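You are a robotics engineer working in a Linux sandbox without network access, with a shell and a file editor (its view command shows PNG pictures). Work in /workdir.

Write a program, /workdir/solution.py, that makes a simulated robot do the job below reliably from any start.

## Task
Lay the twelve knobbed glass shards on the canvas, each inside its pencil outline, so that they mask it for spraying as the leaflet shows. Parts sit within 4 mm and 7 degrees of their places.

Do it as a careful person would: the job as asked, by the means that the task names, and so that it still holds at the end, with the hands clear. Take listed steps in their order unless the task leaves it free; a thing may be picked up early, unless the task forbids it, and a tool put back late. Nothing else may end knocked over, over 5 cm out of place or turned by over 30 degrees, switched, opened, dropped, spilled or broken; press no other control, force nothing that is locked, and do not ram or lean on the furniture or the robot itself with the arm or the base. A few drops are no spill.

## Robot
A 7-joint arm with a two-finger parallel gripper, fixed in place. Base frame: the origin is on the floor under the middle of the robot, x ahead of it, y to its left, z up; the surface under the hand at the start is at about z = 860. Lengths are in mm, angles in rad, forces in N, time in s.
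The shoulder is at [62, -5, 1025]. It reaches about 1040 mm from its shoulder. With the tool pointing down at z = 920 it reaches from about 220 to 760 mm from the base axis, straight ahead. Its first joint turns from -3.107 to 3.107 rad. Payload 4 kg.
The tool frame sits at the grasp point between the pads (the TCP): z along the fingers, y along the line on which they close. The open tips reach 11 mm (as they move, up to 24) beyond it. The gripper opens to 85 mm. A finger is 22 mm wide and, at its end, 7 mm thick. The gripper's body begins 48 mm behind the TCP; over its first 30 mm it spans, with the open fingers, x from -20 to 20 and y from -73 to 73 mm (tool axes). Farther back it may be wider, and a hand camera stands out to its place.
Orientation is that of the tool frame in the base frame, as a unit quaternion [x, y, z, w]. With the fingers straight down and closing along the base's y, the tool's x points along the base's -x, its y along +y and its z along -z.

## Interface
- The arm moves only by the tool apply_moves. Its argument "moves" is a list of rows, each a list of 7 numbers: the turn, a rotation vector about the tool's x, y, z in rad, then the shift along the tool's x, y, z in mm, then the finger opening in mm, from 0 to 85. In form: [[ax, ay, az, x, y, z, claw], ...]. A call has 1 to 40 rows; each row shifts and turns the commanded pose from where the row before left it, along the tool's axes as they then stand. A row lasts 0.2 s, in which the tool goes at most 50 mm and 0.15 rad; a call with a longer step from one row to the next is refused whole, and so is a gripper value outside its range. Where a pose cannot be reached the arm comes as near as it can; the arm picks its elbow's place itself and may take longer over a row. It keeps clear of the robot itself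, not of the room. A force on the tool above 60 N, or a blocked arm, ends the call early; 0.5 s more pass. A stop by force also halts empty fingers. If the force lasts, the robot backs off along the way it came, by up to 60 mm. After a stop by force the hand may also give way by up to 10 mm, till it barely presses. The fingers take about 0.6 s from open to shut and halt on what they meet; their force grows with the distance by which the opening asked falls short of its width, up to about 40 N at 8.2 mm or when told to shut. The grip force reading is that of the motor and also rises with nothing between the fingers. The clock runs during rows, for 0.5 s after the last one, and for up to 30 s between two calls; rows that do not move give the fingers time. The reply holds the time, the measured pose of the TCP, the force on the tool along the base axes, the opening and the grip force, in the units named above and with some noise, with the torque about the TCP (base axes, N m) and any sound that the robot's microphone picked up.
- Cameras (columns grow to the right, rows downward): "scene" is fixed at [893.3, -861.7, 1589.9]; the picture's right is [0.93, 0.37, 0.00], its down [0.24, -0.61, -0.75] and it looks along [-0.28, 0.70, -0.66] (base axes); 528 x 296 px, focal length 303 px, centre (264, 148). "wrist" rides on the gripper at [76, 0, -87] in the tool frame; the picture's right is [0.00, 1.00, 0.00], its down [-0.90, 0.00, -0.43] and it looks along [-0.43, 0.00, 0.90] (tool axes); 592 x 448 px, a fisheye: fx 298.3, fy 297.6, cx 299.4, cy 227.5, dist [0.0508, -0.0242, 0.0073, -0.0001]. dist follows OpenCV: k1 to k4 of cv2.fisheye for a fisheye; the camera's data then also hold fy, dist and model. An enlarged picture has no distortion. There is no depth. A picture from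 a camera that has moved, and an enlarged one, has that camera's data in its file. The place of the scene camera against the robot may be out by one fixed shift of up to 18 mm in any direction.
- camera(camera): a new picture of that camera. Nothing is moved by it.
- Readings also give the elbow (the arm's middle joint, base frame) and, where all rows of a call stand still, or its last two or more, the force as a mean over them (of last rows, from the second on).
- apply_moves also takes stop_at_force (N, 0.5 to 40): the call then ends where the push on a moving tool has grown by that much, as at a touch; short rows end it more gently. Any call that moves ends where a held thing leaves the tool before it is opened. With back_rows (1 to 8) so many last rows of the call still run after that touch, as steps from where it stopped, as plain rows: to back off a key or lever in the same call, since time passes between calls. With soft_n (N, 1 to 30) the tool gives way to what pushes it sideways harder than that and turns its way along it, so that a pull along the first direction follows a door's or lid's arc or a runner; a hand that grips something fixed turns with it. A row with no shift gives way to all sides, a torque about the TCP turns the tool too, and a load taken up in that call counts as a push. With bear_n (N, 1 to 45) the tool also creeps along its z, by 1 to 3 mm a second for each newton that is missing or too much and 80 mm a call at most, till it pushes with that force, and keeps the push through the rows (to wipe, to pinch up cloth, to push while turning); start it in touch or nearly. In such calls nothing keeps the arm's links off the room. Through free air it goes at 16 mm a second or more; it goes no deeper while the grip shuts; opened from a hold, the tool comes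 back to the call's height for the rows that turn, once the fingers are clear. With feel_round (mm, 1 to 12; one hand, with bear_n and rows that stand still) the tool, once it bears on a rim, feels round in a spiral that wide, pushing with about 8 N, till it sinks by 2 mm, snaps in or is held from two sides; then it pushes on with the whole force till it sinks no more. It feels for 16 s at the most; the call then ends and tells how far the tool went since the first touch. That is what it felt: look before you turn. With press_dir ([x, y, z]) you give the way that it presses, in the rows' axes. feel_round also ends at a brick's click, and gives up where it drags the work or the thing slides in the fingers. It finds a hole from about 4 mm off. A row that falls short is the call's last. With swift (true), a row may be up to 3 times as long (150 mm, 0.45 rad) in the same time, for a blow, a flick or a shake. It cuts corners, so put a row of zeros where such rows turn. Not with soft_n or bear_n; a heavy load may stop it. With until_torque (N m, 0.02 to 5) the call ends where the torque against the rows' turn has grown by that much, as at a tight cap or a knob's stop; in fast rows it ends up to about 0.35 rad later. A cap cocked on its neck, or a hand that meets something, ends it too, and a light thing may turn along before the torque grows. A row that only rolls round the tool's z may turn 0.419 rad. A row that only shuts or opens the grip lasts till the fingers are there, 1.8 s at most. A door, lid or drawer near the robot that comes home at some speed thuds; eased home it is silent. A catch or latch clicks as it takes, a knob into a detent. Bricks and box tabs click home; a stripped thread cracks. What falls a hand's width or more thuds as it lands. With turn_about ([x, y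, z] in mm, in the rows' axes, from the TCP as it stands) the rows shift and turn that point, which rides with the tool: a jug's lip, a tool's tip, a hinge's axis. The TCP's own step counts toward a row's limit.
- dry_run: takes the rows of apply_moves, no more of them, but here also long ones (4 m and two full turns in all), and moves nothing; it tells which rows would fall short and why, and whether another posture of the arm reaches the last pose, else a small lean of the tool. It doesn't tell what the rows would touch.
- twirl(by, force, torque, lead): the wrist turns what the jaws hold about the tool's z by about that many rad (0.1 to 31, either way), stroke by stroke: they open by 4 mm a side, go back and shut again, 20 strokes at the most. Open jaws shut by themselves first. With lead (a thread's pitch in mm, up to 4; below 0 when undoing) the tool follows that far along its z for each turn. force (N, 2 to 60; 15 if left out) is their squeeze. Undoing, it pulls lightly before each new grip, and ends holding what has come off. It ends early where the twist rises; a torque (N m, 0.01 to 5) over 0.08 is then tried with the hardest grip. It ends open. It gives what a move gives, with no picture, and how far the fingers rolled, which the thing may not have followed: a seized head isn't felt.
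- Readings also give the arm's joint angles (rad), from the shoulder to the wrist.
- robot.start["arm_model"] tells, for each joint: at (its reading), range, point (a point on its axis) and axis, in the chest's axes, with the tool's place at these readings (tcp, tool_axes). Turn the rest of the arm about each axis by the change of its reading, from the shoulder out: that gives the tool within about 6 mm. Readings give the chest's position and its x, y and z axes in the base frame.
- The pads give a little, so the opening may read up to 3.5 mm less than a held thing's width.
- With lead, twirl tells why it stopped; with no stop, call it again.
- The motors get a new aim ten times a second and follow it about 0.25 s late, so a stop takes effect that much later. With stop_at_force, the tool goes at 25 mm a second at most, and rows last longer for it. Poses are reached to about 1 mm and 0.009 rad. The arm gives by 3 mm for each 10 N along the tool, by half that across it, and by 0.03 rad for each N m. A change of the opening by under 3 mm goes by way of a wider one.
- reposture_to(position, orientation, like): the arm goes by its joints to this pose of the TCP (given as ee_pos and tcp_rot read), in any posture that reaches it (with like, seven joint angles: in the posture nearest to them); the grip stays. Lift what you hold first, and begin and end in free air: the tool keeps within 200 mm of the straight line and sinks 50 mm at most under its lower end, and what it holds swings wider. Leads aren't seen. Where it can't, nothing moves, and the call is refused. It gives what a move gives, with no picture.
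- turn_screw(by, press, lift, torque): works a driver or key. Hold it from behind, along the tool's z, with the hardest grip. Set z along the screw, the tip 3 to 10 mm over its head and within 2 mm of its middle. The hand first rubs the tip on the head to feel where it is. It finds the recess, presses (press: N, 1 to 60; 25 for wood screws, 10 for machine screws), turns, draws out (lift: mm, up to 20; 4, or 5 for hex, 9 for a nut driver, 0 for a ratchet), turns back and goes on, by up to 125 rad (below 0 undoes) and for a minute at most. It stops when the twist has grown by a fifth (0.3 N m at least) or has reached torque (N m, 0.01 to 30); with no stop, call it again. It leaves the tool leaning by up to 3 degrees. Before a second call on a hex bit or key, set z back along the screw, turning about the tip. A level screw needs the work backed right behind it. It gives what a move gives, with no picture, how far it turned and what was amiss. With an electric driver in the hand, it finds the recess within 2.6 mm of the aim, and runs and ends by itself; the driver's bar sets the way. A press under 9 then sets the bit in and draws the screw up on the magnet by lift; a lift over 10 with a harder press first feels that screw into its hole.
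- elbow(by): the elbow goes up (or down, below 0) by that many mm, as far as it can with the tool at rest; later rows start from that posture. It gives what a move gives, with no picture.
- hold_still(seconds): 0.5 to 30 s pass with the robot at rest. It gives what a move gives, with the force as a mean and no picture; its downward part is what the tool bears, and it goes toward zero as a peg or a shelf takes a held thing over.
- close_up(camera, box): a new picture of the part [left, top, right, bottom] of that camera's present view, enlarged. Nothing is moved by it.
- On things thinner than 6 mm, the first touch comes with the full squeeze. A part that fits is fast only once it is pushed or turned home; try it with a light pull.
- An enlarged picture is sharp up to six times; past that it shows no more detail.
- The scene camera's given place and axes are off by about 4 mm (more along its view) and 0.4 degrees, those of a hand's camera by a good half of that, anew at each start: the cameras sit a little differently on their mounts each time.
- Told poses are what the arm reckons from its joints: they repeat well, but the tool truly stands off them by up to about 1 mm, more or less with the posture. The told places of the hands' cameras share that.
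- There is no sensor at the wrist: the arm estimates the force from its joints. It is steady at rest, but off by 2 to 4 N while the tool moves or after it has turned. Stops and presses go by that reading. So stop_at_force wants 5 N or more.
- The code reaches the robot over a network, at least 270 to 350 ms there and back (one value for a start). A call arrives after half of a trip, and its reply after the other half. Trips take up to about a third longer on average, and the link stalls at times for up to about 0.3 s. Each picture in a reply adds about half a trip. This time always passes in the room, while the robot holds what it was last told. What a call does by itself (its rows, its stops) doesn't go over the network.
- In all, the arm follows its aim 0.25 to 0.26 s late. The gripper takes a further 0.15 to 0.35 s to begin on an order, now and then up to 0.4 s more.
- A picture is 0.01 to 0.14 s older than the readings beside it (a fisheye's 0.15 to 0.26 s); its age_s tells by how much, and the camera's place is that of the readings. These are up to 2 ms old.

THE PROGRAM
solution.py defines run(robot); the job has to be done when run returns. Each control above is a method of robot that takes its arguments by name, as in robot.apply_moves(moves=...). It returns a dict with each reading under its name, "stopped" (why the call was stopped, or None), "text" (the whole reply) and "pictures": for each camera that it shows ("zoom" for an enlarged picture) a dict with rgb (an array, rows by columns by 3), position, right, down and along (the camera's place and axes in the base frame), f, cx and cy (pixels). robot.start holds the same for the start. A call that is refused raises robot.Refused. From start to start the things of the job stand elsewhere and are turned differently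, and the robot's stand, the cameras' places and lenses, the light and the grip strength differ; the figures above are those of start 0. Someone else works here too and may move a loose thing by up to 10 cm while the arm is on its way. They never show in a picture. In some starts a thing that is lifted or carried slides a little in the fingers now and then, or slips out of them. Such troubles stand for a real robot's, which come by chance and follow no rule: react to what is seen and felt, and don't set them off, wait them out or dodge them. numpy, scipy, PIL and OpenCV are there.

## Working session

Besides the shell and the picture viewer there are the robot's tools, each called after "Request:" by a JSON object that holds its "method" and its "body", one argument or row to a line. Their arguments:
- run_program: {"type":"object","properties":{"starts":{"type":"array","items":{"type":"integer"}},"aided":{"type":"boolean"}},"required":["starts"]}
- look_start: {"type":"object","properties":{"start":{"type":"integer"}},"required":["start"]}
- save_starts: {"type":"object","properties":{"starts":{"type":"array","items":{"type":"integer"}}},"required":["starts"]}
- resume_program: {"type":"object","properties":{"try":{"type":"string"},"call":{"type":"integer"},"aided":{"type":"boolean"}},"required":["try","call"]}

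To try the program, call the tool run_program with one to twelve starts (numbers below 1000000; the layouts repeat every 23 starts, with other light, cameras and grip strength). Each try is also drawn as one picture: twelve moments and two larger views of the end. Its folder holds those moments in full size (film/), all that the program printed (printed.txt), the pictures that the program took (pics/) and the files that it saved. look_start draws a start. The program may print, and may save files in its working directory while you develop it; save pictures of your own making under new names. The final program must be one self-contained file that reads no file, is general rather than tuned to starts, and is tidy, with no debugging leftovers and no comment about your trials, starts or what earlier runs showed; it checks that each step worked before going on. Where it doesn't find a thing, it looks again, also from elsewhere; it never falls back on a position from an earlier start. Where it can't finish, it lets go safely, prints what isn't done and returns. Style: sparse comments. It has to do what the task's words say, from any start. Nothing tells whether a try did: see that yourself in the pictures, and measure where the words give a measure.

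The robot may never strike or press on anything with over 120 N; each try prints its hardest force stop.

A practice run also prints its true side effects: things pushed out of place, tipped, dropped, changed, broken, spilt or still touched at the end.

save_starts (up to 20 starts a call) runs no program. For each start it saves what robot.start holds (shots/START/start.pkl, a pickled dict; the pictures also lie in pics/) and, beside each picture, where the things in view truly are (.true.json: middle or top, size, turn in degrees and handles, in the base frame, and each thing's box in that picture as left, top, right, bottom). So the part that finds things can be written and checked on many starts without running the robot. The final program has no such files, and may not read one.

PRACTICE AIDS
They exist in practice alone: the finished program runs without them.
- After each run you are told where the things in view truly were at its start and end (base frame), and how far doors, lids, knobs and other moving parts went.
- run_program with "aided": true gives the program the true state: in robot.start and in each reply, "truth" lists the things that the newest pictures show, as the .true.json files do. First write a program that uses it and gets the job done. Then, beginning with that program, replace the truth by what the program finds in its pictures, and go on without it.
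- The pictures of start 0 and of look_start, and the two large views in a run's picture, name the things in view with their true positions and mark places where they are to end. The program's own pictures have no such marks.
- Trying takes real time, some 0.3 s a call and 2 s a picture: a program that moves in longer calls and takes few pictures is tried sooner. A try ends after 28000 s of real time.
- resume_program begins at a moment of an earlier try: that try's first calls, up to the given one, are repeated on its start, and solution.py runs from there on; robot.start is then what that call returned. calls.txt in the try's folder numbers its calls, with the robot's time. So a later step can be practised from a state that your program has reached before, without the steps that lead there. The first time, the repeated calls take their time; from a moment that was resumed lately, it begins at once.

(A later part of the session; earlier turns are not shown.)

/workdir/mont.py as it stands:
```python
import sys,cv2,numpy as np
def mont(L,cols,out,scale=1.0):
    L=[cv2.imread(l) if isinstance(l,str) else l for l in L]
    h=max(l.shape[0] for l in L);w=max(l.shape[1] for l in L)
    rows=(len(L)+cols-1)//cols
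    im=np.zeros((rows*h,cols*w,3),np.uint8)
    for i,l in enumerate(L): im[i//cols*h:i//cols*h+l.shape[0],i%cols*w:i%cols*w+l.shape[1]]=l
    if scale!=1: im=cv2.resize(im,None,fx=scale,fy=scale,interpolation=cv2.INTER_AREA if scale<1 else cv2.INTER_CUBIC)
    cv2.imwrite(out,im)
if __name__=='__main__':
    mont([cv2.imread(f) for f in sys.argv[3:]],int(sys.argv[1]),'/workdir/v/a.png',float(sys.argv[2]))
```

```bash
cd /workdir && cat src/b_vision.py
```

```text
class View:
    """A picture with its camera. `mount` corrects the told camera pose and is shared."""

    def __init__(self, picture, mount, gap=None):
        self.lens, self.mount = picture, mount
        self.told = frame(picture["position"])
        axes = np.column_stack([picture[name] for name in ("right", "down", "along")])
        self.told[:3, :3] = Rotation.from_matrix(axes).as_matrix()
        self.rgb = cv2.GaussianBlur(np.asarray(picture["rgb"], np.float32), (0, 0), 0.7)
        self.clear = np.ones(self.rgb.shape[:2], np.float32)
        if gap is not None:
            self.mask_hand(gap)
        red, green, blue = cv2.split(cv2.GaussianBlur(self.rgb, (0, 0), 0.8))
        self.grey = (red + green + blue) / 3
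        tint = (green - 0.65 * red - 0.35 * blue) / (self.grey + 8)
        warmth = (red - blue) / (self.grey + 8)
        neutral = (abs(tint) < 0.07) & (warmth < 0.4) & (self.grey > 35) & (self.grey < 240)
        if neutral.any():
            tint -= np.clip(np.median(tint[neutral]), -0.05, 0.02)
        self.green = ramp(tint, 0.05, 0.11) * ramp(green - blue, -2, 1)
        self.wood = ramp(warmth, 0.38, 0.52)
        self.knob = self.wood * ramp(-tint, 0.02, 0.06)

    def mask_hand(self, gap):
        tip, inner = tip_reach(gap), gap / 2
        boxes = [((-12.5, 12.5), (inner - 1.5, inner + 9), (tip - 45, tip + 1.5)),
                 ((-9, 9), (inner, inner + 17), (tip - 45, tip - 6)),
                 ((-20, 20), (inner - 4, inner + 28), (-50, tip - 39)),
                 ((-20, 20), (inner / 2, inner + 50), (-60, tip - 50)),
                 ((-20, 30), (0, 120), (-80, -56))]
        eye = inv(CAMERA @ self.mount)
        for box, side in product(boxes, (1, -1)):
            corners = self.image_of(placed(eye, grid(*box) * (1, side, 1)))
            hull = cv2.convexHull(np.clip(corners, -2e4, 2e4).astype(np.int32))
            cv2.fillConvexPoly(self.clear, hull, 0)

    @property
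    def pose(self):
        return self.told @ self.mount

    @property
    def eye(self):
        return origin(self.pose)

    def image_of(self, local):
        return project(self.lens, local) - 0.5

    def pixels(self, points):
        return self.image_of(placed(inv(self.pose), points))

    def sample(self, layer, points):
        at = np.clip(self.pixels(points), -9, 9999).astype(np.float32).reshape(-1, 2)
        padded = np.resize(at, (len(at) // 1024 + 1, 1024, 2))
        values = cv2.remap(layer, padded, None, cv2.INTER_LINEAR)
        tail = layer.shape[2:]
        return values.reshape(-1, *tail)[:len(at)].reshape(points.shape[:-1] + tail)

    def sees(self, points):
        return self.sample(self.clear, points) > 0.99

    def pixel_size(self, point):
        return placed(inv(self.pose), point)[2] / self.lens["f"]

    def ray(self, pixel):
        """The direction of a pixel of an enlarged picture."""
        flat = (np.add(pixel, 0.5) - (self.lens["cx"], self.lens["cy"])) / self.lens["f"]
        return turned(self.pose, unit(np.append(flat, 1)))

    def across(self, points, along, outward, reach, pixel):
        """Sample points that cross each edge point at right angles to the line of sight."""
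        side = unit(np.cross(along, points - self.eye))
        side *= np.sign(dot(side, outward))[:, None]
        offsets = span(reach, max(pixel / 2, reach / 40))
        return side, offsets, points[:, None] + offsets[:, None] * side[:, None]


def project(lens, local):
    if lens.get("dist") is None:
        scale = 1 / np.maximum(local[..., 2:], 1.0)
    else:
        radius = norm(local[..., :2], axis=-1, keepdims=True) + 1e-9
        angle = np.arctan2(radius, local[..., 2:])
        scale = angle * np.polyval([*lens["dist"][::-1], 1], angle ** 2) / radius
    focal = (lens["f"], lens.get("fy", lens["f"]))
    return local[..., :2] * scale * focal + (lens["cx"], lens["cy"])


def peaks(offsets, response, strength):
    """Where each row of `response` peaks, refined on `strength`, and how high."""
    rows = np.arange(len(response))
    best = np.clip(response.argmax(1), 1, len(offsets) - 2)
    left, top, right = (strength[rows, best + shift] for shift in (-1, 0, 1))
    fine = np.clip((right - left) / np.maximum(2 * (2 * top - left - right), 1e-6), -1, 1)
    return offsets[best] + fine * (offsets[1] - offsets[0]), response[rows, best]


def shifted(profile, by):
    return profile[:, np.clip(np.arange(profile.shape[1]) + by, 0, profile.shape[1] - 1)]


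def robust_step(slopes, gaps, scale, stiffness, pull):
    """A least-squares step that ignores outliers and is drawn towards `pull`."""
    step = np.zeros(slopes.shape[1])
    stiffness = np.diag(stiffness) if stiffness.ndim == 1 else stiffness
    for width in (4, 2, 1, 1, 1):
        weight = 1 / (1 + ((gaps - slopes @ step) / (scale * width)) ** 2) ** 2
        step = np.linalg.solve(slopes.T * weight @ slopes + stiffness,
                               slopes.T * weight @ gaps + stiffness @ pull)
    return step


def edge_slopes(pose, points, side):
    """How a small shift and turn of `pose`, in its own axes, moves the points sideways."""
    return np.hstack([side @ pose[:3, :3], np.cross(points - origin(pose), side) @ pose[:3, :3]])


def borders(view, layer, points, along, normals, reach):
    """Where the layer ends near edge points: the points in sight, their sides and the offsets."""
    pixel = view.pixel_size(points.mean(0))
    flank = max(0.6, 2.5 * pixel)
    side, offsets, spots = view.across(points, along, normals, reach + flank, pixel)
    by = max(1, int(round(flank / (offsets[1] - offsets[0]))))
    own, colour = view.sample(layer, spots), view.sample(view.rgb, spots)
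    change = unit(shifted(colour, by) - shifted(colour, -by))
    slope = np.maximum(dot(shifted(colour, 1) - shifted(colour, -1), change), 0)
    border = ramp(shifted(own, -by) - shifted(own, by), 0.3, 0.8) * (abs(offsets) <= reach)
    gaps, height = peaks(offsets, border * slope, slope)
    seen = view.sees(points - side * flank) & view.sees(points + side * flank)
    seen &= view.sees(points + side * (gaps + flank)[:, None])
    return points[seen], side[seen], np.where(height > 0.3, gaps, np.inf)[seen]


def joined(parts):
    return [np.concatenate(part) for part in zip(*parts)]


LINES = joined(rim(outline, 3.0, 3.0) for outline in OUTLINES)


def pencil_lines(view, canvas, reach):
    """Like `borders`, for the pencil lines that nothing covers."""
    points, normals = placed(canvas, LINES[0]), turned(canvas, LINES[1])
    pixel = view.pixel_size(origin(canvas))
    flank = max(0.8, 2.2 * pixel)
    side, offsets, spots = view.across(points, np.cross(Z, normals), normals, reach + flank, pixel)
    by = int(round(flank / (offsets[1] - offsets[0])))
    blue = view.sample(view.rgb, spots)[..., 2] + 10
    dip = 1 - blue / np.minimum(shifted(blue, -by), shifted(blue, by))
    gaps, height = peaks(offsets, dip * (abs(offsets) <= reach), -blue)
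    bare = view.sees(spots).all(1) & (view.sample(view.green, spots).max(1) < 0.3)
    bare &= view.sample(view.knob, spots).max(1) < 0.5
    return points[bare], side[bare], np.where(height > 0.08, gaps, np.inf)[bare]


def frame_edges(view, canvas, reach):
    """The inner border of the canvas's wooden frame."""
    points, outward = rim(rectangle(CLOTH, -0.3), 4.0, 5.0)
    points += np.outer(dot(outward, placed(inv(canvas), view.eye) - points) > 0, Z * LIP)
    normals = turned(canvas, -outward)
    edges = borders(view, view.wood, placed(canvas, points), np.cross(Z, normals), normals, reach)
    bare = view.sample(view.green, edges[0] - edges[1]) < 0.3
    return [part[bare] for part in edges]


def fit_canvas(views, canvas, reaches=(1.5, 1.5), calibrate=False):
    """Refine the canvas's pose and, if asked, the camera's mount. Gives the pose and its support."""
    mount = views[0].mount
    stiffness = np.array([1, 1, 0.1, 1e6, 1e6, 1e3] + [1] * 3 + [3e5] * 3)
    if not calibrate:
        stiffness[2:5] = stiffness[6:] = 1e12
    for reach in reaches:
        slopes, gaps = [], []
        for view in views:
            finders = (frame_edges, pencil_lines) if reach < 2 else (frame_edges,)
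            points, side, gap = joined(find(view, canvas, reach) for find in finders)
            slopes.append(np.hstack([edge_slopes(canvas, points, side),
                                     -edge_slopes(view.pose, points, side)]))
            gaps.append(gap)
        slopes, gaps = np.vstack(slopes), np.concatenate(gaps)
        found = np.isfinite(gaps)
        pull = np.r_[np.zeros(6), -origin(mount), -turn_of(mount)] * calibrate
        step = robust_step(slopes[found], gaps[found], reach / 4, stiffness, pull)
        canvas = canvas @ frame(step[:3], step[3:6])
        if calibrate:
            mount[:] = mount @ frame(step[6:9], step[9:])
    return canvas, 1 - (abs(gaps - slopes @ step) > 0.6).sum() / (len(gaps) + 10)


def best_match(views, layers, points, weights, middle, shifts, yaws):
    """The level pose near `middle` at which weighted points best match the views' layers."""
    best, best_score = None, -np.inf
    layers = [np.dstack([layer * view.clear, view.clear]) for view, layer in zip(views, layers)]
    for yaw in yaws:
        pose = middle @ frame(turn=Z * yaw)
        spots = placed(pose, points) + shifts[:, None]
        total = sum(view.sample(layer, spots) for view, layer in zip(views, layers))
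        scores = total[..., 0] / np.maximum(total[..., 1], 1) @ weights
        if scores.max() > best_score:
            best, best_score = frame(shifts[scores.argmax()]) @ pose, scores.max()
    return best, best_score


def contrast(inside, outside):
    """Points, and weights that give the mean inside less the mean outside."""
    weights = np.r_[np.full(len(inside), 1 / len(inside)), np.full(len(outside), -1 / len(outside))]
    return np.vstack([inside, outside]), weights


def find_frame(views, middle):
    """The canvas's wooden frame, roughly and up to a half turn."""
    rings = [rim(rectangle(CLOTH, grow), 28.0, 8.0)[0] for grow in (9, -14, 32)]
    model = contrast(rings[0], np.vstack(rings[1:]))
    pose, score = frame(middle), 0
    layers = [cv2.GaussianBlur(view.wood, (0, 0), 3) for view in views]
    for reach, step, yaws in ((380, 10, span(1.5, 0.1)), (14, 2, span(0.1, 0.02))):
        shifts = grid(span(min(reach, 200), step), span(reach, step), [0])
        pose, score = best_match(views, layers, *model, pose, shifts, yaws)
    return pose if score > 0.4 else None


def match_lines(view, canvas, reach, flips=(0,)):
    """Shift a rough canvas pose until its pattern lies on the pencil lines."""
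    pixel = view.pixel_size(origin(canvas))
    paper = cv2.morphologyEx(view.grey, cv2.MORPH_CLOSE, np.ones((9, 9)))
    ink = np.clip(1 - view.grey / (paper + 1), 0, 0.15) * (1 - view.wood)
    points = LINES[0][::3]
    swings = np.concatenate([flip + span(0.04, 0.02) for flip in flips])
    for blur, half, step, yaws in ((2.0, reach, 1.5, swings), (0.8, 2, 0.5, span(0.015, 0.005))):
        layer = cv2.GaussianBlur(ink, (0, 0), blur / pixel)
        shifts = grid(span(half, step), span(half, step), span(6 * step, 2 * step))
        canvas, _ = best_match([view], [layer], points, np.ones(len(points)), canvas, shifts, yaws)
    return canvas


def find_leaflet(views, middle):
    """The pose of the leaflet's lower edge, x pointing out of its face, from its green panels."""
    def on_sheet(grow):
        flat = np.vstack([rim(rectangle(((b - a) / 2, (d - c) / 2), grow), 22.0)[0][:, :2]
                          + ((a + b) / 2, (c + d) / 2) for a, b, c, d in LEAFLET_PANELS])
        return flat[:, :1] * Y + flat[:, 1:] * unit(np.insert(LEAFLET_TOP, 1, 0))

    model = contrast(on_sheet(-7), on_sheet(9))
    pose, score = frame(middle), 0
    for blur, reach, step, yaws in ((3, 400, 12, span(0.6, 0.1)), (1.5, 16, 2, span(0.1, 0.02))):
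        layers = [cv2.GaussianBlur(view.green, (0, 0), blur) for view in views]
        shifts = grid(span(min(reach, 250), step), span(reach, step), [0])
        pose, score = best_match(views, layers, *model, pose, shifts, yaws)
    return pose if score > 0.33 else None


def can_scores(views, feet):
    """How well upright cylinders standing at `feet` are outlined in the views."""
    heights = np.linspace(15, 120, 8)[:, None] * Z
    total, count = np.zeros(len(feet)), np.zeros(len(feet))
    for view in views:
        light = np.log(view.grey + 15)
        side = unit(np.cross(Z, feet - view.eye))[:, None]
        step = norm(feet - view.eye, axis=1)[:, None, None] / view.lens["f"] * 2
        edges, seen = [], True
        for way in (side, -side):
            wall = feet[:, None] + heights + way * (CAN_R - 1)
            jump = view.sample(light, wall + way * step) - view.sample(light, wall - way * step)
            edges.append(ramp(abs(jump), 0.04, 0.25).mean(1))
            seen &= view.sees(wall + way * step).all(1)
        total += np.minimum(*edges) * seen
        count += seen
    return total / (count + 1)


def find_cans(views, middle):
    feet = middle + grid(span(350, 4), span(760, 4), [0])
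    scores = can_scores(views, feet)
    cans = []
    while scores.max() > 0.5:
        cans.append(feet[scores.argmax()])
        scores[norm(feet - cans[-1], axis=1) < 2 * CAN_R] = 0
    return cans


def find_knobs(view, height):
    """Rays to the middles of the knobs in an enlarged picture."""
    mask = cv2.morphologyEx((view.knob * view.clear > 0.5).astype(np.uint8), cv2.MORPH_CLOSE,
                            np.ones((3, 3), np.uint8))
    mask = cv2.morphologyEx(mask, cv2.MORPH_OPEN, np.ones((5, 5), np.uint8))
    _, _, stats, middles = cv2.connectedComponentsWithStats(mask)
    rays = []
    for stat, middle in zip(stats[1:], middles[1:]):
        ray = view.ray(middle)
        if ray[2] > -0.3:
            continue
        point = view.eye + ray * (height - view.eye[2]) / ray[2]
        area = stat[cv2.CC_STAT_AREA] * view.pixel_size(point) ** 2 * (ray @ view.pose[:3, 2])
        around = point + np.vstack([circle(24) * 12, circle(24) * 18])
        if 100 < area < 750 and view.sample(view.green, around).mean() > 0.08:
            rays.append(ray)
    return rays


def behind_knob(points, eye):
    """Which points, in the shard's frame, the knob hides from the eye."""
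    sight = unit(eye - points)
    to_axis = np.linspace(2, KNOB_H, 7)[:, None, None] * Z - points
    ahead = np.maximum(dot(to_axis, sight), 0)
    return (norm(to_axis - ahead[..., None] * sight, axis=-1) < KNOB_R + 1.2).any(0)


def glass_edges(view, shape, pose, reach, held=False):
    """The borders of the glass; a held shard's cannot be told from other glass behind it."""
    eye = placed(inv(pose), view.eye)
    lower = (dot(shape.normals, eye - shape.points) > 0) == (eye[2] > 0)
    points = shape.points - np.outer(lower, Z * GLASS)
    shown = ~behind_knob(points, eye)
    normals = shape.normals[shown]
    points, side, gaps = borders(view, view.green, placed(pose, points[shown]),
                                 turned(pose, np.cross(Z, normals)), turned(pose, normals), reach)
    plain = ~(held & np.isinf(gaps) & (view.sample(view.green, points + side * 1.5) > 0.5))
    return points[plain], side[plain], gaps[plain]


def knob_edges(view, pose, reach):
    eye = placed(inv(pose), view.eye)
    ring = circle(24)
    caps = ring * KNOB_R + np.outer((ring @ eye > KNOB_R) != (eye[2] > KNOB_H / 2), Z * KNOB_H)
    flank = unit(np.cross(Z, eye)) * np.repeat([1, -1], 5)[:, None]
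    walls = flank * KNOB_R + np.outer(np.tile(np.linspace(2, KNOB_H - 2, 5), 2), Z)
    points, along, normals = joined([(caps, np.cross(Z, ring), ring), (walls, 0 * walls + Z, flank)])
    return borders(view, view.knob, placed(pose, points), turned(pose, along),
                   turned(pose, normals), reach)


FREE = np.array([1e-3, 1e-3, 1e-2, 3, 3, 0.1])
RESTING = np.array([1e-3, 1e-3, 0.1, 100, 100, 0.1])
STEADY = np.array([0.05, 0.05, 20, 3e4, 3e4, 10])
PINCHED = np.array([0.3, 10, 20, 1e6, 1e5, 100])
SLIDING = np.array([0.1, 10, 0.5, 1e6, 300, 10])


def fit_shard(views, kind, start, stiffness, held=False):
    """Refine a shard's pose on its edges. Gives the pose and the share of edges that agree."""
    pose = start
    for reach in (4, 2.5, 1.5, 1):
        glass = joined(glass_edges(view, SHAPES[kind], pose, reach, held) for view in views)
        points, side, gaps = joined([glass] + [knob_edges(view, pose, reach) for view in views])
        found = np.isfinite(gaps)
        if found.sum() < 12:
            return start, 0.0
        slopes, back = edge_slopes(pose, points, side), inv(pose) @ start
        step = robust_step(slopes[found], gaps[found], reach / 3, stiffness,
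                           np.r_[origin(back), turn_of(back)])
        pose = pose @ frame(step[:3], step[3:])
    glass, knob = np.split(np.exp(-((gaps - slopes @ step) / 0.5) ** 2), [len(glass[0])])
    return pose, glass.sum() / (len(glass) + 3) * (0.75 + 0.25 * knob.sum() / (len(knob) + 1))


def fit_held(view, kind, start, pinch):
    """Like `fit_shard`, for a knob that can only slide between pads closing along `pinch`."""
    pinch = unit(turned(inv(start), pinch) * (1, 1, 0))
    axes = np.kron(np.eye(2), [np.cross(pinch, Z), pinch, Z])
    best = fit_shard([view], kind, start, axes.T * PINCHED @ axes, held=True)
    if best[1] > 0.6:
        return best
    merit = best[1] + 0.15
    for ahead, down, pitch, spin in grid(span(1, 1), [0, 1], span(1, 1), span(2, 1)):
        slide = frame(KNOB + 5 * ahead * axes[0, :3] - 5 * down * Z, 0.2 * (pitch * pinch + spin * Z))
        fit = fit_shard([view], kind, start @ slide @ frame(-KNOB), axes.T * SLIDING @ axes, held=True)
        doubt = 0.05 * norm([ahead, down, pitch, spin])
        if fit[1] - doubt > merit:
            best, merit = fit, fit[1] - doubt
    return best


def stances(tilts):
    """Orientations of a shard: all ways round, at these tilts in every direction."""
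    leans = np.vstack([circle(max(1, int(28 * np.sin(tilt)))) * tilt for tilt in tilts])
    spins = frame(turn=np.outer(np.arange(60) * np.pi / 30, Z))
    return (frame(turn=leans)[:, None] @ spins).reshape(-1, 4, 4)


def identify(views, knob, kinds, turns, stiffness):
    """For each kind, the best pose and support of a shard whose knob's middle is at `knob`."""
    poses = frame(knob) @ turns @ frame(-KNOB)
    layers = [(view.green - 0.5) * view.clear * (1 - view.knob) for view in views]
    guesses = []
    for kind in kinds:
        points, weights = contrast(SHAPES[kind].inside, SHAPES[kind].outside)
        spots = placed(poses, points)
        scores = sum(view.sample(layer, spots) @ weights for view, layer in zip(views, layers))
        for _ in range(3):
            best = scores.argmax()
            guesses.append((scores[best], kind, best))
            scores[(turns[:, :3, :3] * turns[best, :3, :3]).sum((1, 2)) > 2.7] = -np.inf
    fits = {}
    for _, kind, best in sorted(guesses, reverse=True)[:12]:
        fit = fit_shard(views, kind, poses[best], stiffness)
        if kind not in fits or fit[1] > fits[kind][1]:
            fits[kind] = fit
    return fits
```

```bash
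cd /workdir && cat src/dev.py brief.sh seg.sh && cat off.py && ./seg.sh 009_start48 278 292 && ./seg.sh 009_start50 40 50 && ./seg.sh 009_start55 46 56
```

```text
# ---- development wrapper ----
_run = run


def run(robot):
    import pickle, sys, traceback, time
    np.set_printoptions(precision=1, suppress=True, linewidth=200)
    out = open('dev.txt', 'w'); log = []; G = globals(); state = {'n': 0, 'pic': 0, 'job': None}
    def say(*a): print('[%d]' % state['n'], *a, file=out, flush=True)
    class Spy:
        Refused = robot.Refused
        start = robot.start
        def __getattr__(self, name):
            def call(**kw):
                r = getattr(robot, name)(**kw); state['n'] += 1
                e = {k: v for k, v in r.items() if k != 'pictures'}
                e['pictures'] = {c: {k: v for k, v in p.items() if k != 'rgb'} for c, p in r['pictures'].items()}
                for c, p in r['pictures'].items():
                    p['id'] = e['pictures'][c]['id'] = state['pic']; state['pic'] += 1
                log.append((name, kw, e))
                if 'ee_pos' in r:
                    extra = [(k, r[k]) for k in r if 'reach' in k or 'sound' in k or 'hear' in k]
                    job = state['job']; room = ''
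                    if job and job.room.leaflet is not None:
                        R = job.room; room = 'arm %.0f dz %.0f' % (R.to_leaflet(np.linspace(R.shoulder, r['elbow'], 40)).min() - 48, r['elbow'][2] - R.posture(frame(r['ee_pos'], Rotation.from_quat(r['tcp_rot']).as_rotvec())[None])[0][0, 2])
                    say('  ', name, len(kw.get('moves', [])), 't', r['time'], r['ee_pos'], 'F', r['force'], 'gap', r['finger_gap'], room, 'j', np.round(r['joint angles'], 2).tolist(), ('STOP ' + str(r['stopped'])) if r['stopped'] else '', extra or '')
                return r
            return call
    def P(p): return '%s tilt %.1f yaw %.1f' % (origin(p), np.degrees(tilt_of(p)), np.degrees(yaw_of(p)))
    depth = [0]; fits = []
    def wrap(name, show):
        f = G[name]
        def g(*a, **k):
            depth[0] += 1; t = time.process_time()
            try: r = f(*a, **k)
            finally: depth[0] -= 1
            if not depth[0]:
                vs = a[0] if isinstance(a[0], list) else [a[0]]
                ids = [v.lens.get('id') for v in vs]
                say(name, 'pics', ids, show(a, r), '%.1fs' % (time.process_time() - t))
                fits.append((name, ids, [x for x in a[1:] if getattr(x, 'size', 0) < 2000], r))
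            return r
        G[name] = g
    wrap('fit_shard', lambda a, r: 'kind %d %s s=%.2f moved %.1f' % (a[1], P(r[0]), r[1], apart(a[2], r[0])[0]))
    wrap('fit_held', lambda a, r: 'kind %d %s s=%.2f moved %.1f %.1f' % (a[1], P(r[0]), r[1], apart(a[2], r[0])[0], np.degrees(apart(a[2], r[0])[1])))
    wrap('identify', lambda a, r: [(k, round(float(r[k][1]), 2), P(r[k][0]) if not i else '') for i, k in enumerate(sorted(r, key=lambda k: -r[k][1])[:2])])
    wrap('fit_canvas', lambda a, r: '%s s=%.2f mount %s %s' % (P(r[0]), r[1], origin(a[0][0].mount), turn_of(a[0][0].mount) * 1000))
    for n in ('find_frame', 'find_leaflet', 'match_lines'): wrap(n, lambda a, r: r if r is None else P(r))
    wrap('find_cans', lambda a, r: np.array(r).tolist())
    def wrapm(name):
        f = getattr(Job, name)
        def g(self, *a, **k):
            state['job'] = self
            say('>', name, *[('kind %d %s' % (x.kind, P(x.pose)) if isinstance(x, Shard) else x) for x in a if isinstance(x, (Shard, int))])
            try: r = f(self, *a, **k)
            except Retry as e: say('RETRY', name, e); raise
            if name == 'plan': say('plan ->', None if r is None else 'pitch %.2f goal %s' % (np.pi - tilt_of(r[0]), P(r[1])))
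            return r
        setattr(Job, name, g)
    for n in ('do', 'survey', 'examine', 'advance', 'find_station', 'plan', 'parking', 'pick', 'put', 'let_go', 'inspect'): wrapm(n)
    if 'hook' in G: G['hook'](say)
    try:
        _run(Spy())
    except Exception:
        traceback.print_exc(file=out); print(traceback.format_exc()[-600:])
    job = state['job']
    try:
        m = {s.kind: np.round(job.misfit(s.kind, s.pose), 1).tolist() for s in job.shards}
        say('END', sorted(m.items()))
    except Exception: pass
    job and pickle.dump({'log': log, 'fits': fits, 'mount': job.mount, 'canvas': job.room.canvas, 'leaflet': job.room.leaflet, 'start': robot.start}, open('log.pkl', 'wb'))
    out.close()
#!/bin/bash
# short story of a run
for d in "$@"; do echo "== $d"; grep -E "RETRY|STOP|> (find_station|survey|parking|inspect|let_go|pick)|END|Error|reach|sound|hear" $d/dev.txt | sed -E 's/> pick kind ([0-9]+).*/p\1/; s/apply_moves.*STOP stopped in (.{30}).*/STOP \1/; s/ +elbow.*out of reach.*/e/; s/apply_moves.*\[\(/(/; s/> //; s/\] +/]/' | cut -c1-170 | tr '\n' ' '; echo; echo -n "least arm: "; grep -oE "arm -?[0-9]+" $d/dev.txt | cut -d' ' -f2 | sort -n | head -1; done
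#!/bin/bash
awk -v a=$2 -v b=$3 '{n=substr($1,2)+0} n>=a&&n<=b' runs/$1*/dev.txt | sed -E 's/ +apply_moves/ mv/; s/ t [0-9.]+//; s/STOP stopped in (row [0-9]+).*/STOP \1/; s/ [0-9.]+s$//; s/ mount.*//; s/\[\(.out of reach[^,]*,[^,]*,/OOR/' | if [ -z "$4" ]; then sed -E 's/ arm .* j \[[^]]*\]//'; else cat; fi | cut -c1-190
import pickle,glob,os,time,sys
from core import *
from mont import mont
np.set_printoptions(precision=1,suppress=True,linewidth=170)
def P(p): return '%s tilt %.1f yaw %.1f' % (origin(p), np.degrees(tilt_of(p)), np.degrees(yaw_of(p)))
class Run:
    def __init__(s,name):
        s.dir=glob.glob('/workdir/runs/%s*'%name)[0]; d=pickle.load(open(s.dir+'/log.pkl','rb')); s.__dict__.update(d)
        files=sorted([f for f in glob.glob(s.dir+'/pics/*.png') if not os.path.basename(f).startswith('000')],key=lambda f:int(os.path.basename(f).split('_')[0]))
        s.pics=[];last=s.start
        for n,(name,kw,e) in enumerate(s.log):
            if 'ee_pos' in e: last=e
            for c,p in e['pictures'].items(): s.pics.append((p,last,n+1,c))
        s.files=files
    def rgb(s,i):
        p=s.pics[i][0]
        return cv2.imdecode(p['png'],1) if 'png' in p else cv2.imread(s.files[i])[...,::-1]
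    def view(s,i):
        p,last,n,c=s.pics[i]
        return View({**p,'rgb':s.rgb(i)},s.mount,last['finger_gap'])
    def tool(s,e): return frame(e['ee_pos'],Rotation.from_quat(e['tcp_rot']).as_rotvec())
def overlay(v,kind,pose,reach=1.5):
    im=np.clip(v.rgb*1.3,0,255).astype(np.uint8)[...,::-1].copy(); im[...,0]=np.where(v.clear<.5,np.minimum(im[...,0].astype(int)+60,255),im[...,0])
    for p,s,g in (glass_edges(v,SHAPES[kind],pose,reach),knob_edges(v,pose,reach)):
        for q,gg in zip(v.pixels(p),g): cv2.circle(im,tuple(q.round().astype(int)),2,(0,255,0) if abs(gg)<.5 else (0,255,255) if np.isfinite(gg) else (0,0,255),-1)
    return im
[279] mv 6 [410.4, -496.4, 940.9] F [-1.8, 0.2, 0.4] gap 30.0  
[280] identify pics [103, 104] [(10, 0.66, '[ 485.7 -518.1  870.6] tilt 0.9 yaw 37.0'), (5, 0.3, '')]
[280] > plan kind 10 [ 485.7 -518.1  870.6] tilt 0.9 yaw 37.0
[280] plan -> pitch 0.15 goal [632.6 -86.5 896.2] tilt 0.3 yaw 0.4
[280] > pick kind 10 [ 485.7 -518.1  870.6] tilt 0.9 yaw 37.0
[281] mv 6 [485.9, -518.8, 928.4] F [-1.5, -0.7, 0.2] gap 30.0  
[282] fit_shard pics [105] kind 10 [ 485.5 -518.7  870.6] tilt 0.9 yaw 37.0 s=0.66 moved 0.6
[283] mv 8 [485.3, -518.6, 898.3] F [0.7, -0.2, 0.9] gap 30.0  
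[284] mv 2 [485.3, -518.7, 898.4] F [0.6, -0.2, 0.9] gap 5.9  
[284] RETRY pick the fingers missed the knob
[284] RETRY advance the fingers missed the knob
[284] > let_go
[285] mv 2 [485.3, -518.7, 898.4] F [0.6, -0.1, 0.8] gap 23.3  
[286] mv 5 [485.4, -518.6, 928.4] F [-0.6, -0.1, -0.4] gap 23.3  
[286] > advance 10
[286] > examine kind 10 [ 485.5 -518.7  870.6] tilt 0.9 yaw 37.0
[287] mv 4 [439.3, -505.3, 969.0] F [0.9, 2.1, -0.6] gap 30.0  
[289] mv 6 [410.7, -496.5, 942.9] F [1.6, 2.1, -0.1] gap 30.0  
[290] identify pics [106, 107] [(10, 0.61, '[ 516.  -518.4  870.1] tilt 1.2 yaw 33.3'), (5, 0.29, '')]
[290] > plan kind 10 [ 516.  -518.4  870.1] tilt 1.2 yaw 33.3
[290] plan -> pitch 0.15 goal [632.6 -86.5 896.2] tilt 0.3 yaw 0.4
[290] > pick kind 10 [ 516.  -518.4  870.1] tilt 1.2 yaw 33.3
[291] mv 7 [516.1, -517.4, 927.4] F [1.1, 0.8, -1.6] gap 30.0  
[292] fit_shard pics [108] kind 10 [ 515.7 -519.1  870.1] tilt 1.2 yaw 33.2 s=0.67 moved 0.7
[40] mv 8 [312.6, 186.5, 964.9] F [-4.8, -1.5, -0.2] gap 30.4  
[42] mv 15 [347.7, 161.5, 977.0] F [-5.4, -1.4, -1.4] gap 30.4  
[43] identify pics [17, 18] [(0, 0.79, '[357.3 165.6 863.7] tilt 0.7 yaw -44.0'), (8, 0.27, '')]
[43] > plan kind 0 [357.3 165.6 863.7] tilt 0.7 yaw -44.0
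[43] plan -> pitch 0.00 goal [ 505.  -210.   896.2] tilt 0.1 yaw -0.1
[43] > pick kind 0 [357.3 165.6 863.7] tilt 0.7 yaw -44.0
[44] mv 33 [357.9, 166.2, 919.7] F [-3.9, -1.2, -0.1] gap 30.4  
[45] fit_shard pics [19] kind 0 [357.3 165.6 863.7] tilt 0.7 yaw -44.0 s=0.00 moved 0.0
[45] RETRY pick the shard is not where it was
[45] RETRY advance the shard is not where it was
[45] > let_go
[46] mv 5 [358.2, 166.1, 950.1] F [-4.1, -1.5, -0.6] gap 30.4  
[46] > advance 0
[46] > examine kind 0 [357.3 165.6 863.7] tilt 0.7 yaw -44.0
[47] mv 6 [311.5, 185.3, 961.8] F [-3.7, -0.1, -1.1] gap 30.4  
[49] mv 6 [316.4, 183.4, 1101.5] F [-4.9, -1.4, -2.6] gap 30.4  
[50] identify pics [21] [(0, 0.7, '[331.9 253.  868.8] tilt 1.6 yaw -43.9'), (8, 0.29, '')]
[50] > examine kind 0 [331.9 253.  868.8] tilt 1.6 yaw -43.9
[46] mv 4 [725.1, 114.0, 922.6] F [0.8, -0.4, 2.3] gap 30.4  
[47]    elbow 0 [725.0, 114.1, 922.8] F [0.6, -0.3, 1.1] gap 30.4  OOR 'row 1')]
[48] mv 4 [729.8, 112.9, 920.9] F [0.8, -0.8, 1.5] gap 30.4  
[49]    elbow 0 [729.7, 113.4, 921.1] F [-0.2, 0.1, 1.8] gap 30.4  OOR 'row 1')]
[50] mv 2 [731.6, 112.7, 921.9] F [-0.1, 0.3, 1.4] gap 30.4  
[51] fit_shard pics [19] kind 0 [734.1 112.6 862.8] tilt 0.9 yaw -173.8 s=0.00 moved 0.0
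[51] RETRY pick the shard is not where it was
[51] RETRY advance the shard is not where it was
[51] > let_go
[52] mv 5 [731.6, 113.1, 951.4] F [0.3, 0.2, 0.0] gap 30.4  
[52] > advance 0
[52] > examine kind 0 [734.1 112.6 862.8] tilt 0.9 yaw -173.8
[53] mv 24 [698.4, 76.8, 960.5] F [2.5, -2.6, 2.2] gap 30.4  
[55] mv 7 [700.9, 78.9, 1100.6] F [2.3, -2.8, 2.2] gap 30.4  
[56] identify pics [21] [(0, 0.8, '[800.9 147.4 865.7] tilt 1.6 yaw -174.9'), (1, 0.26, '')]
[56] > examine kind 0 [800.9 147.4 865.7] tilt 1.6 yaw -174.9
```

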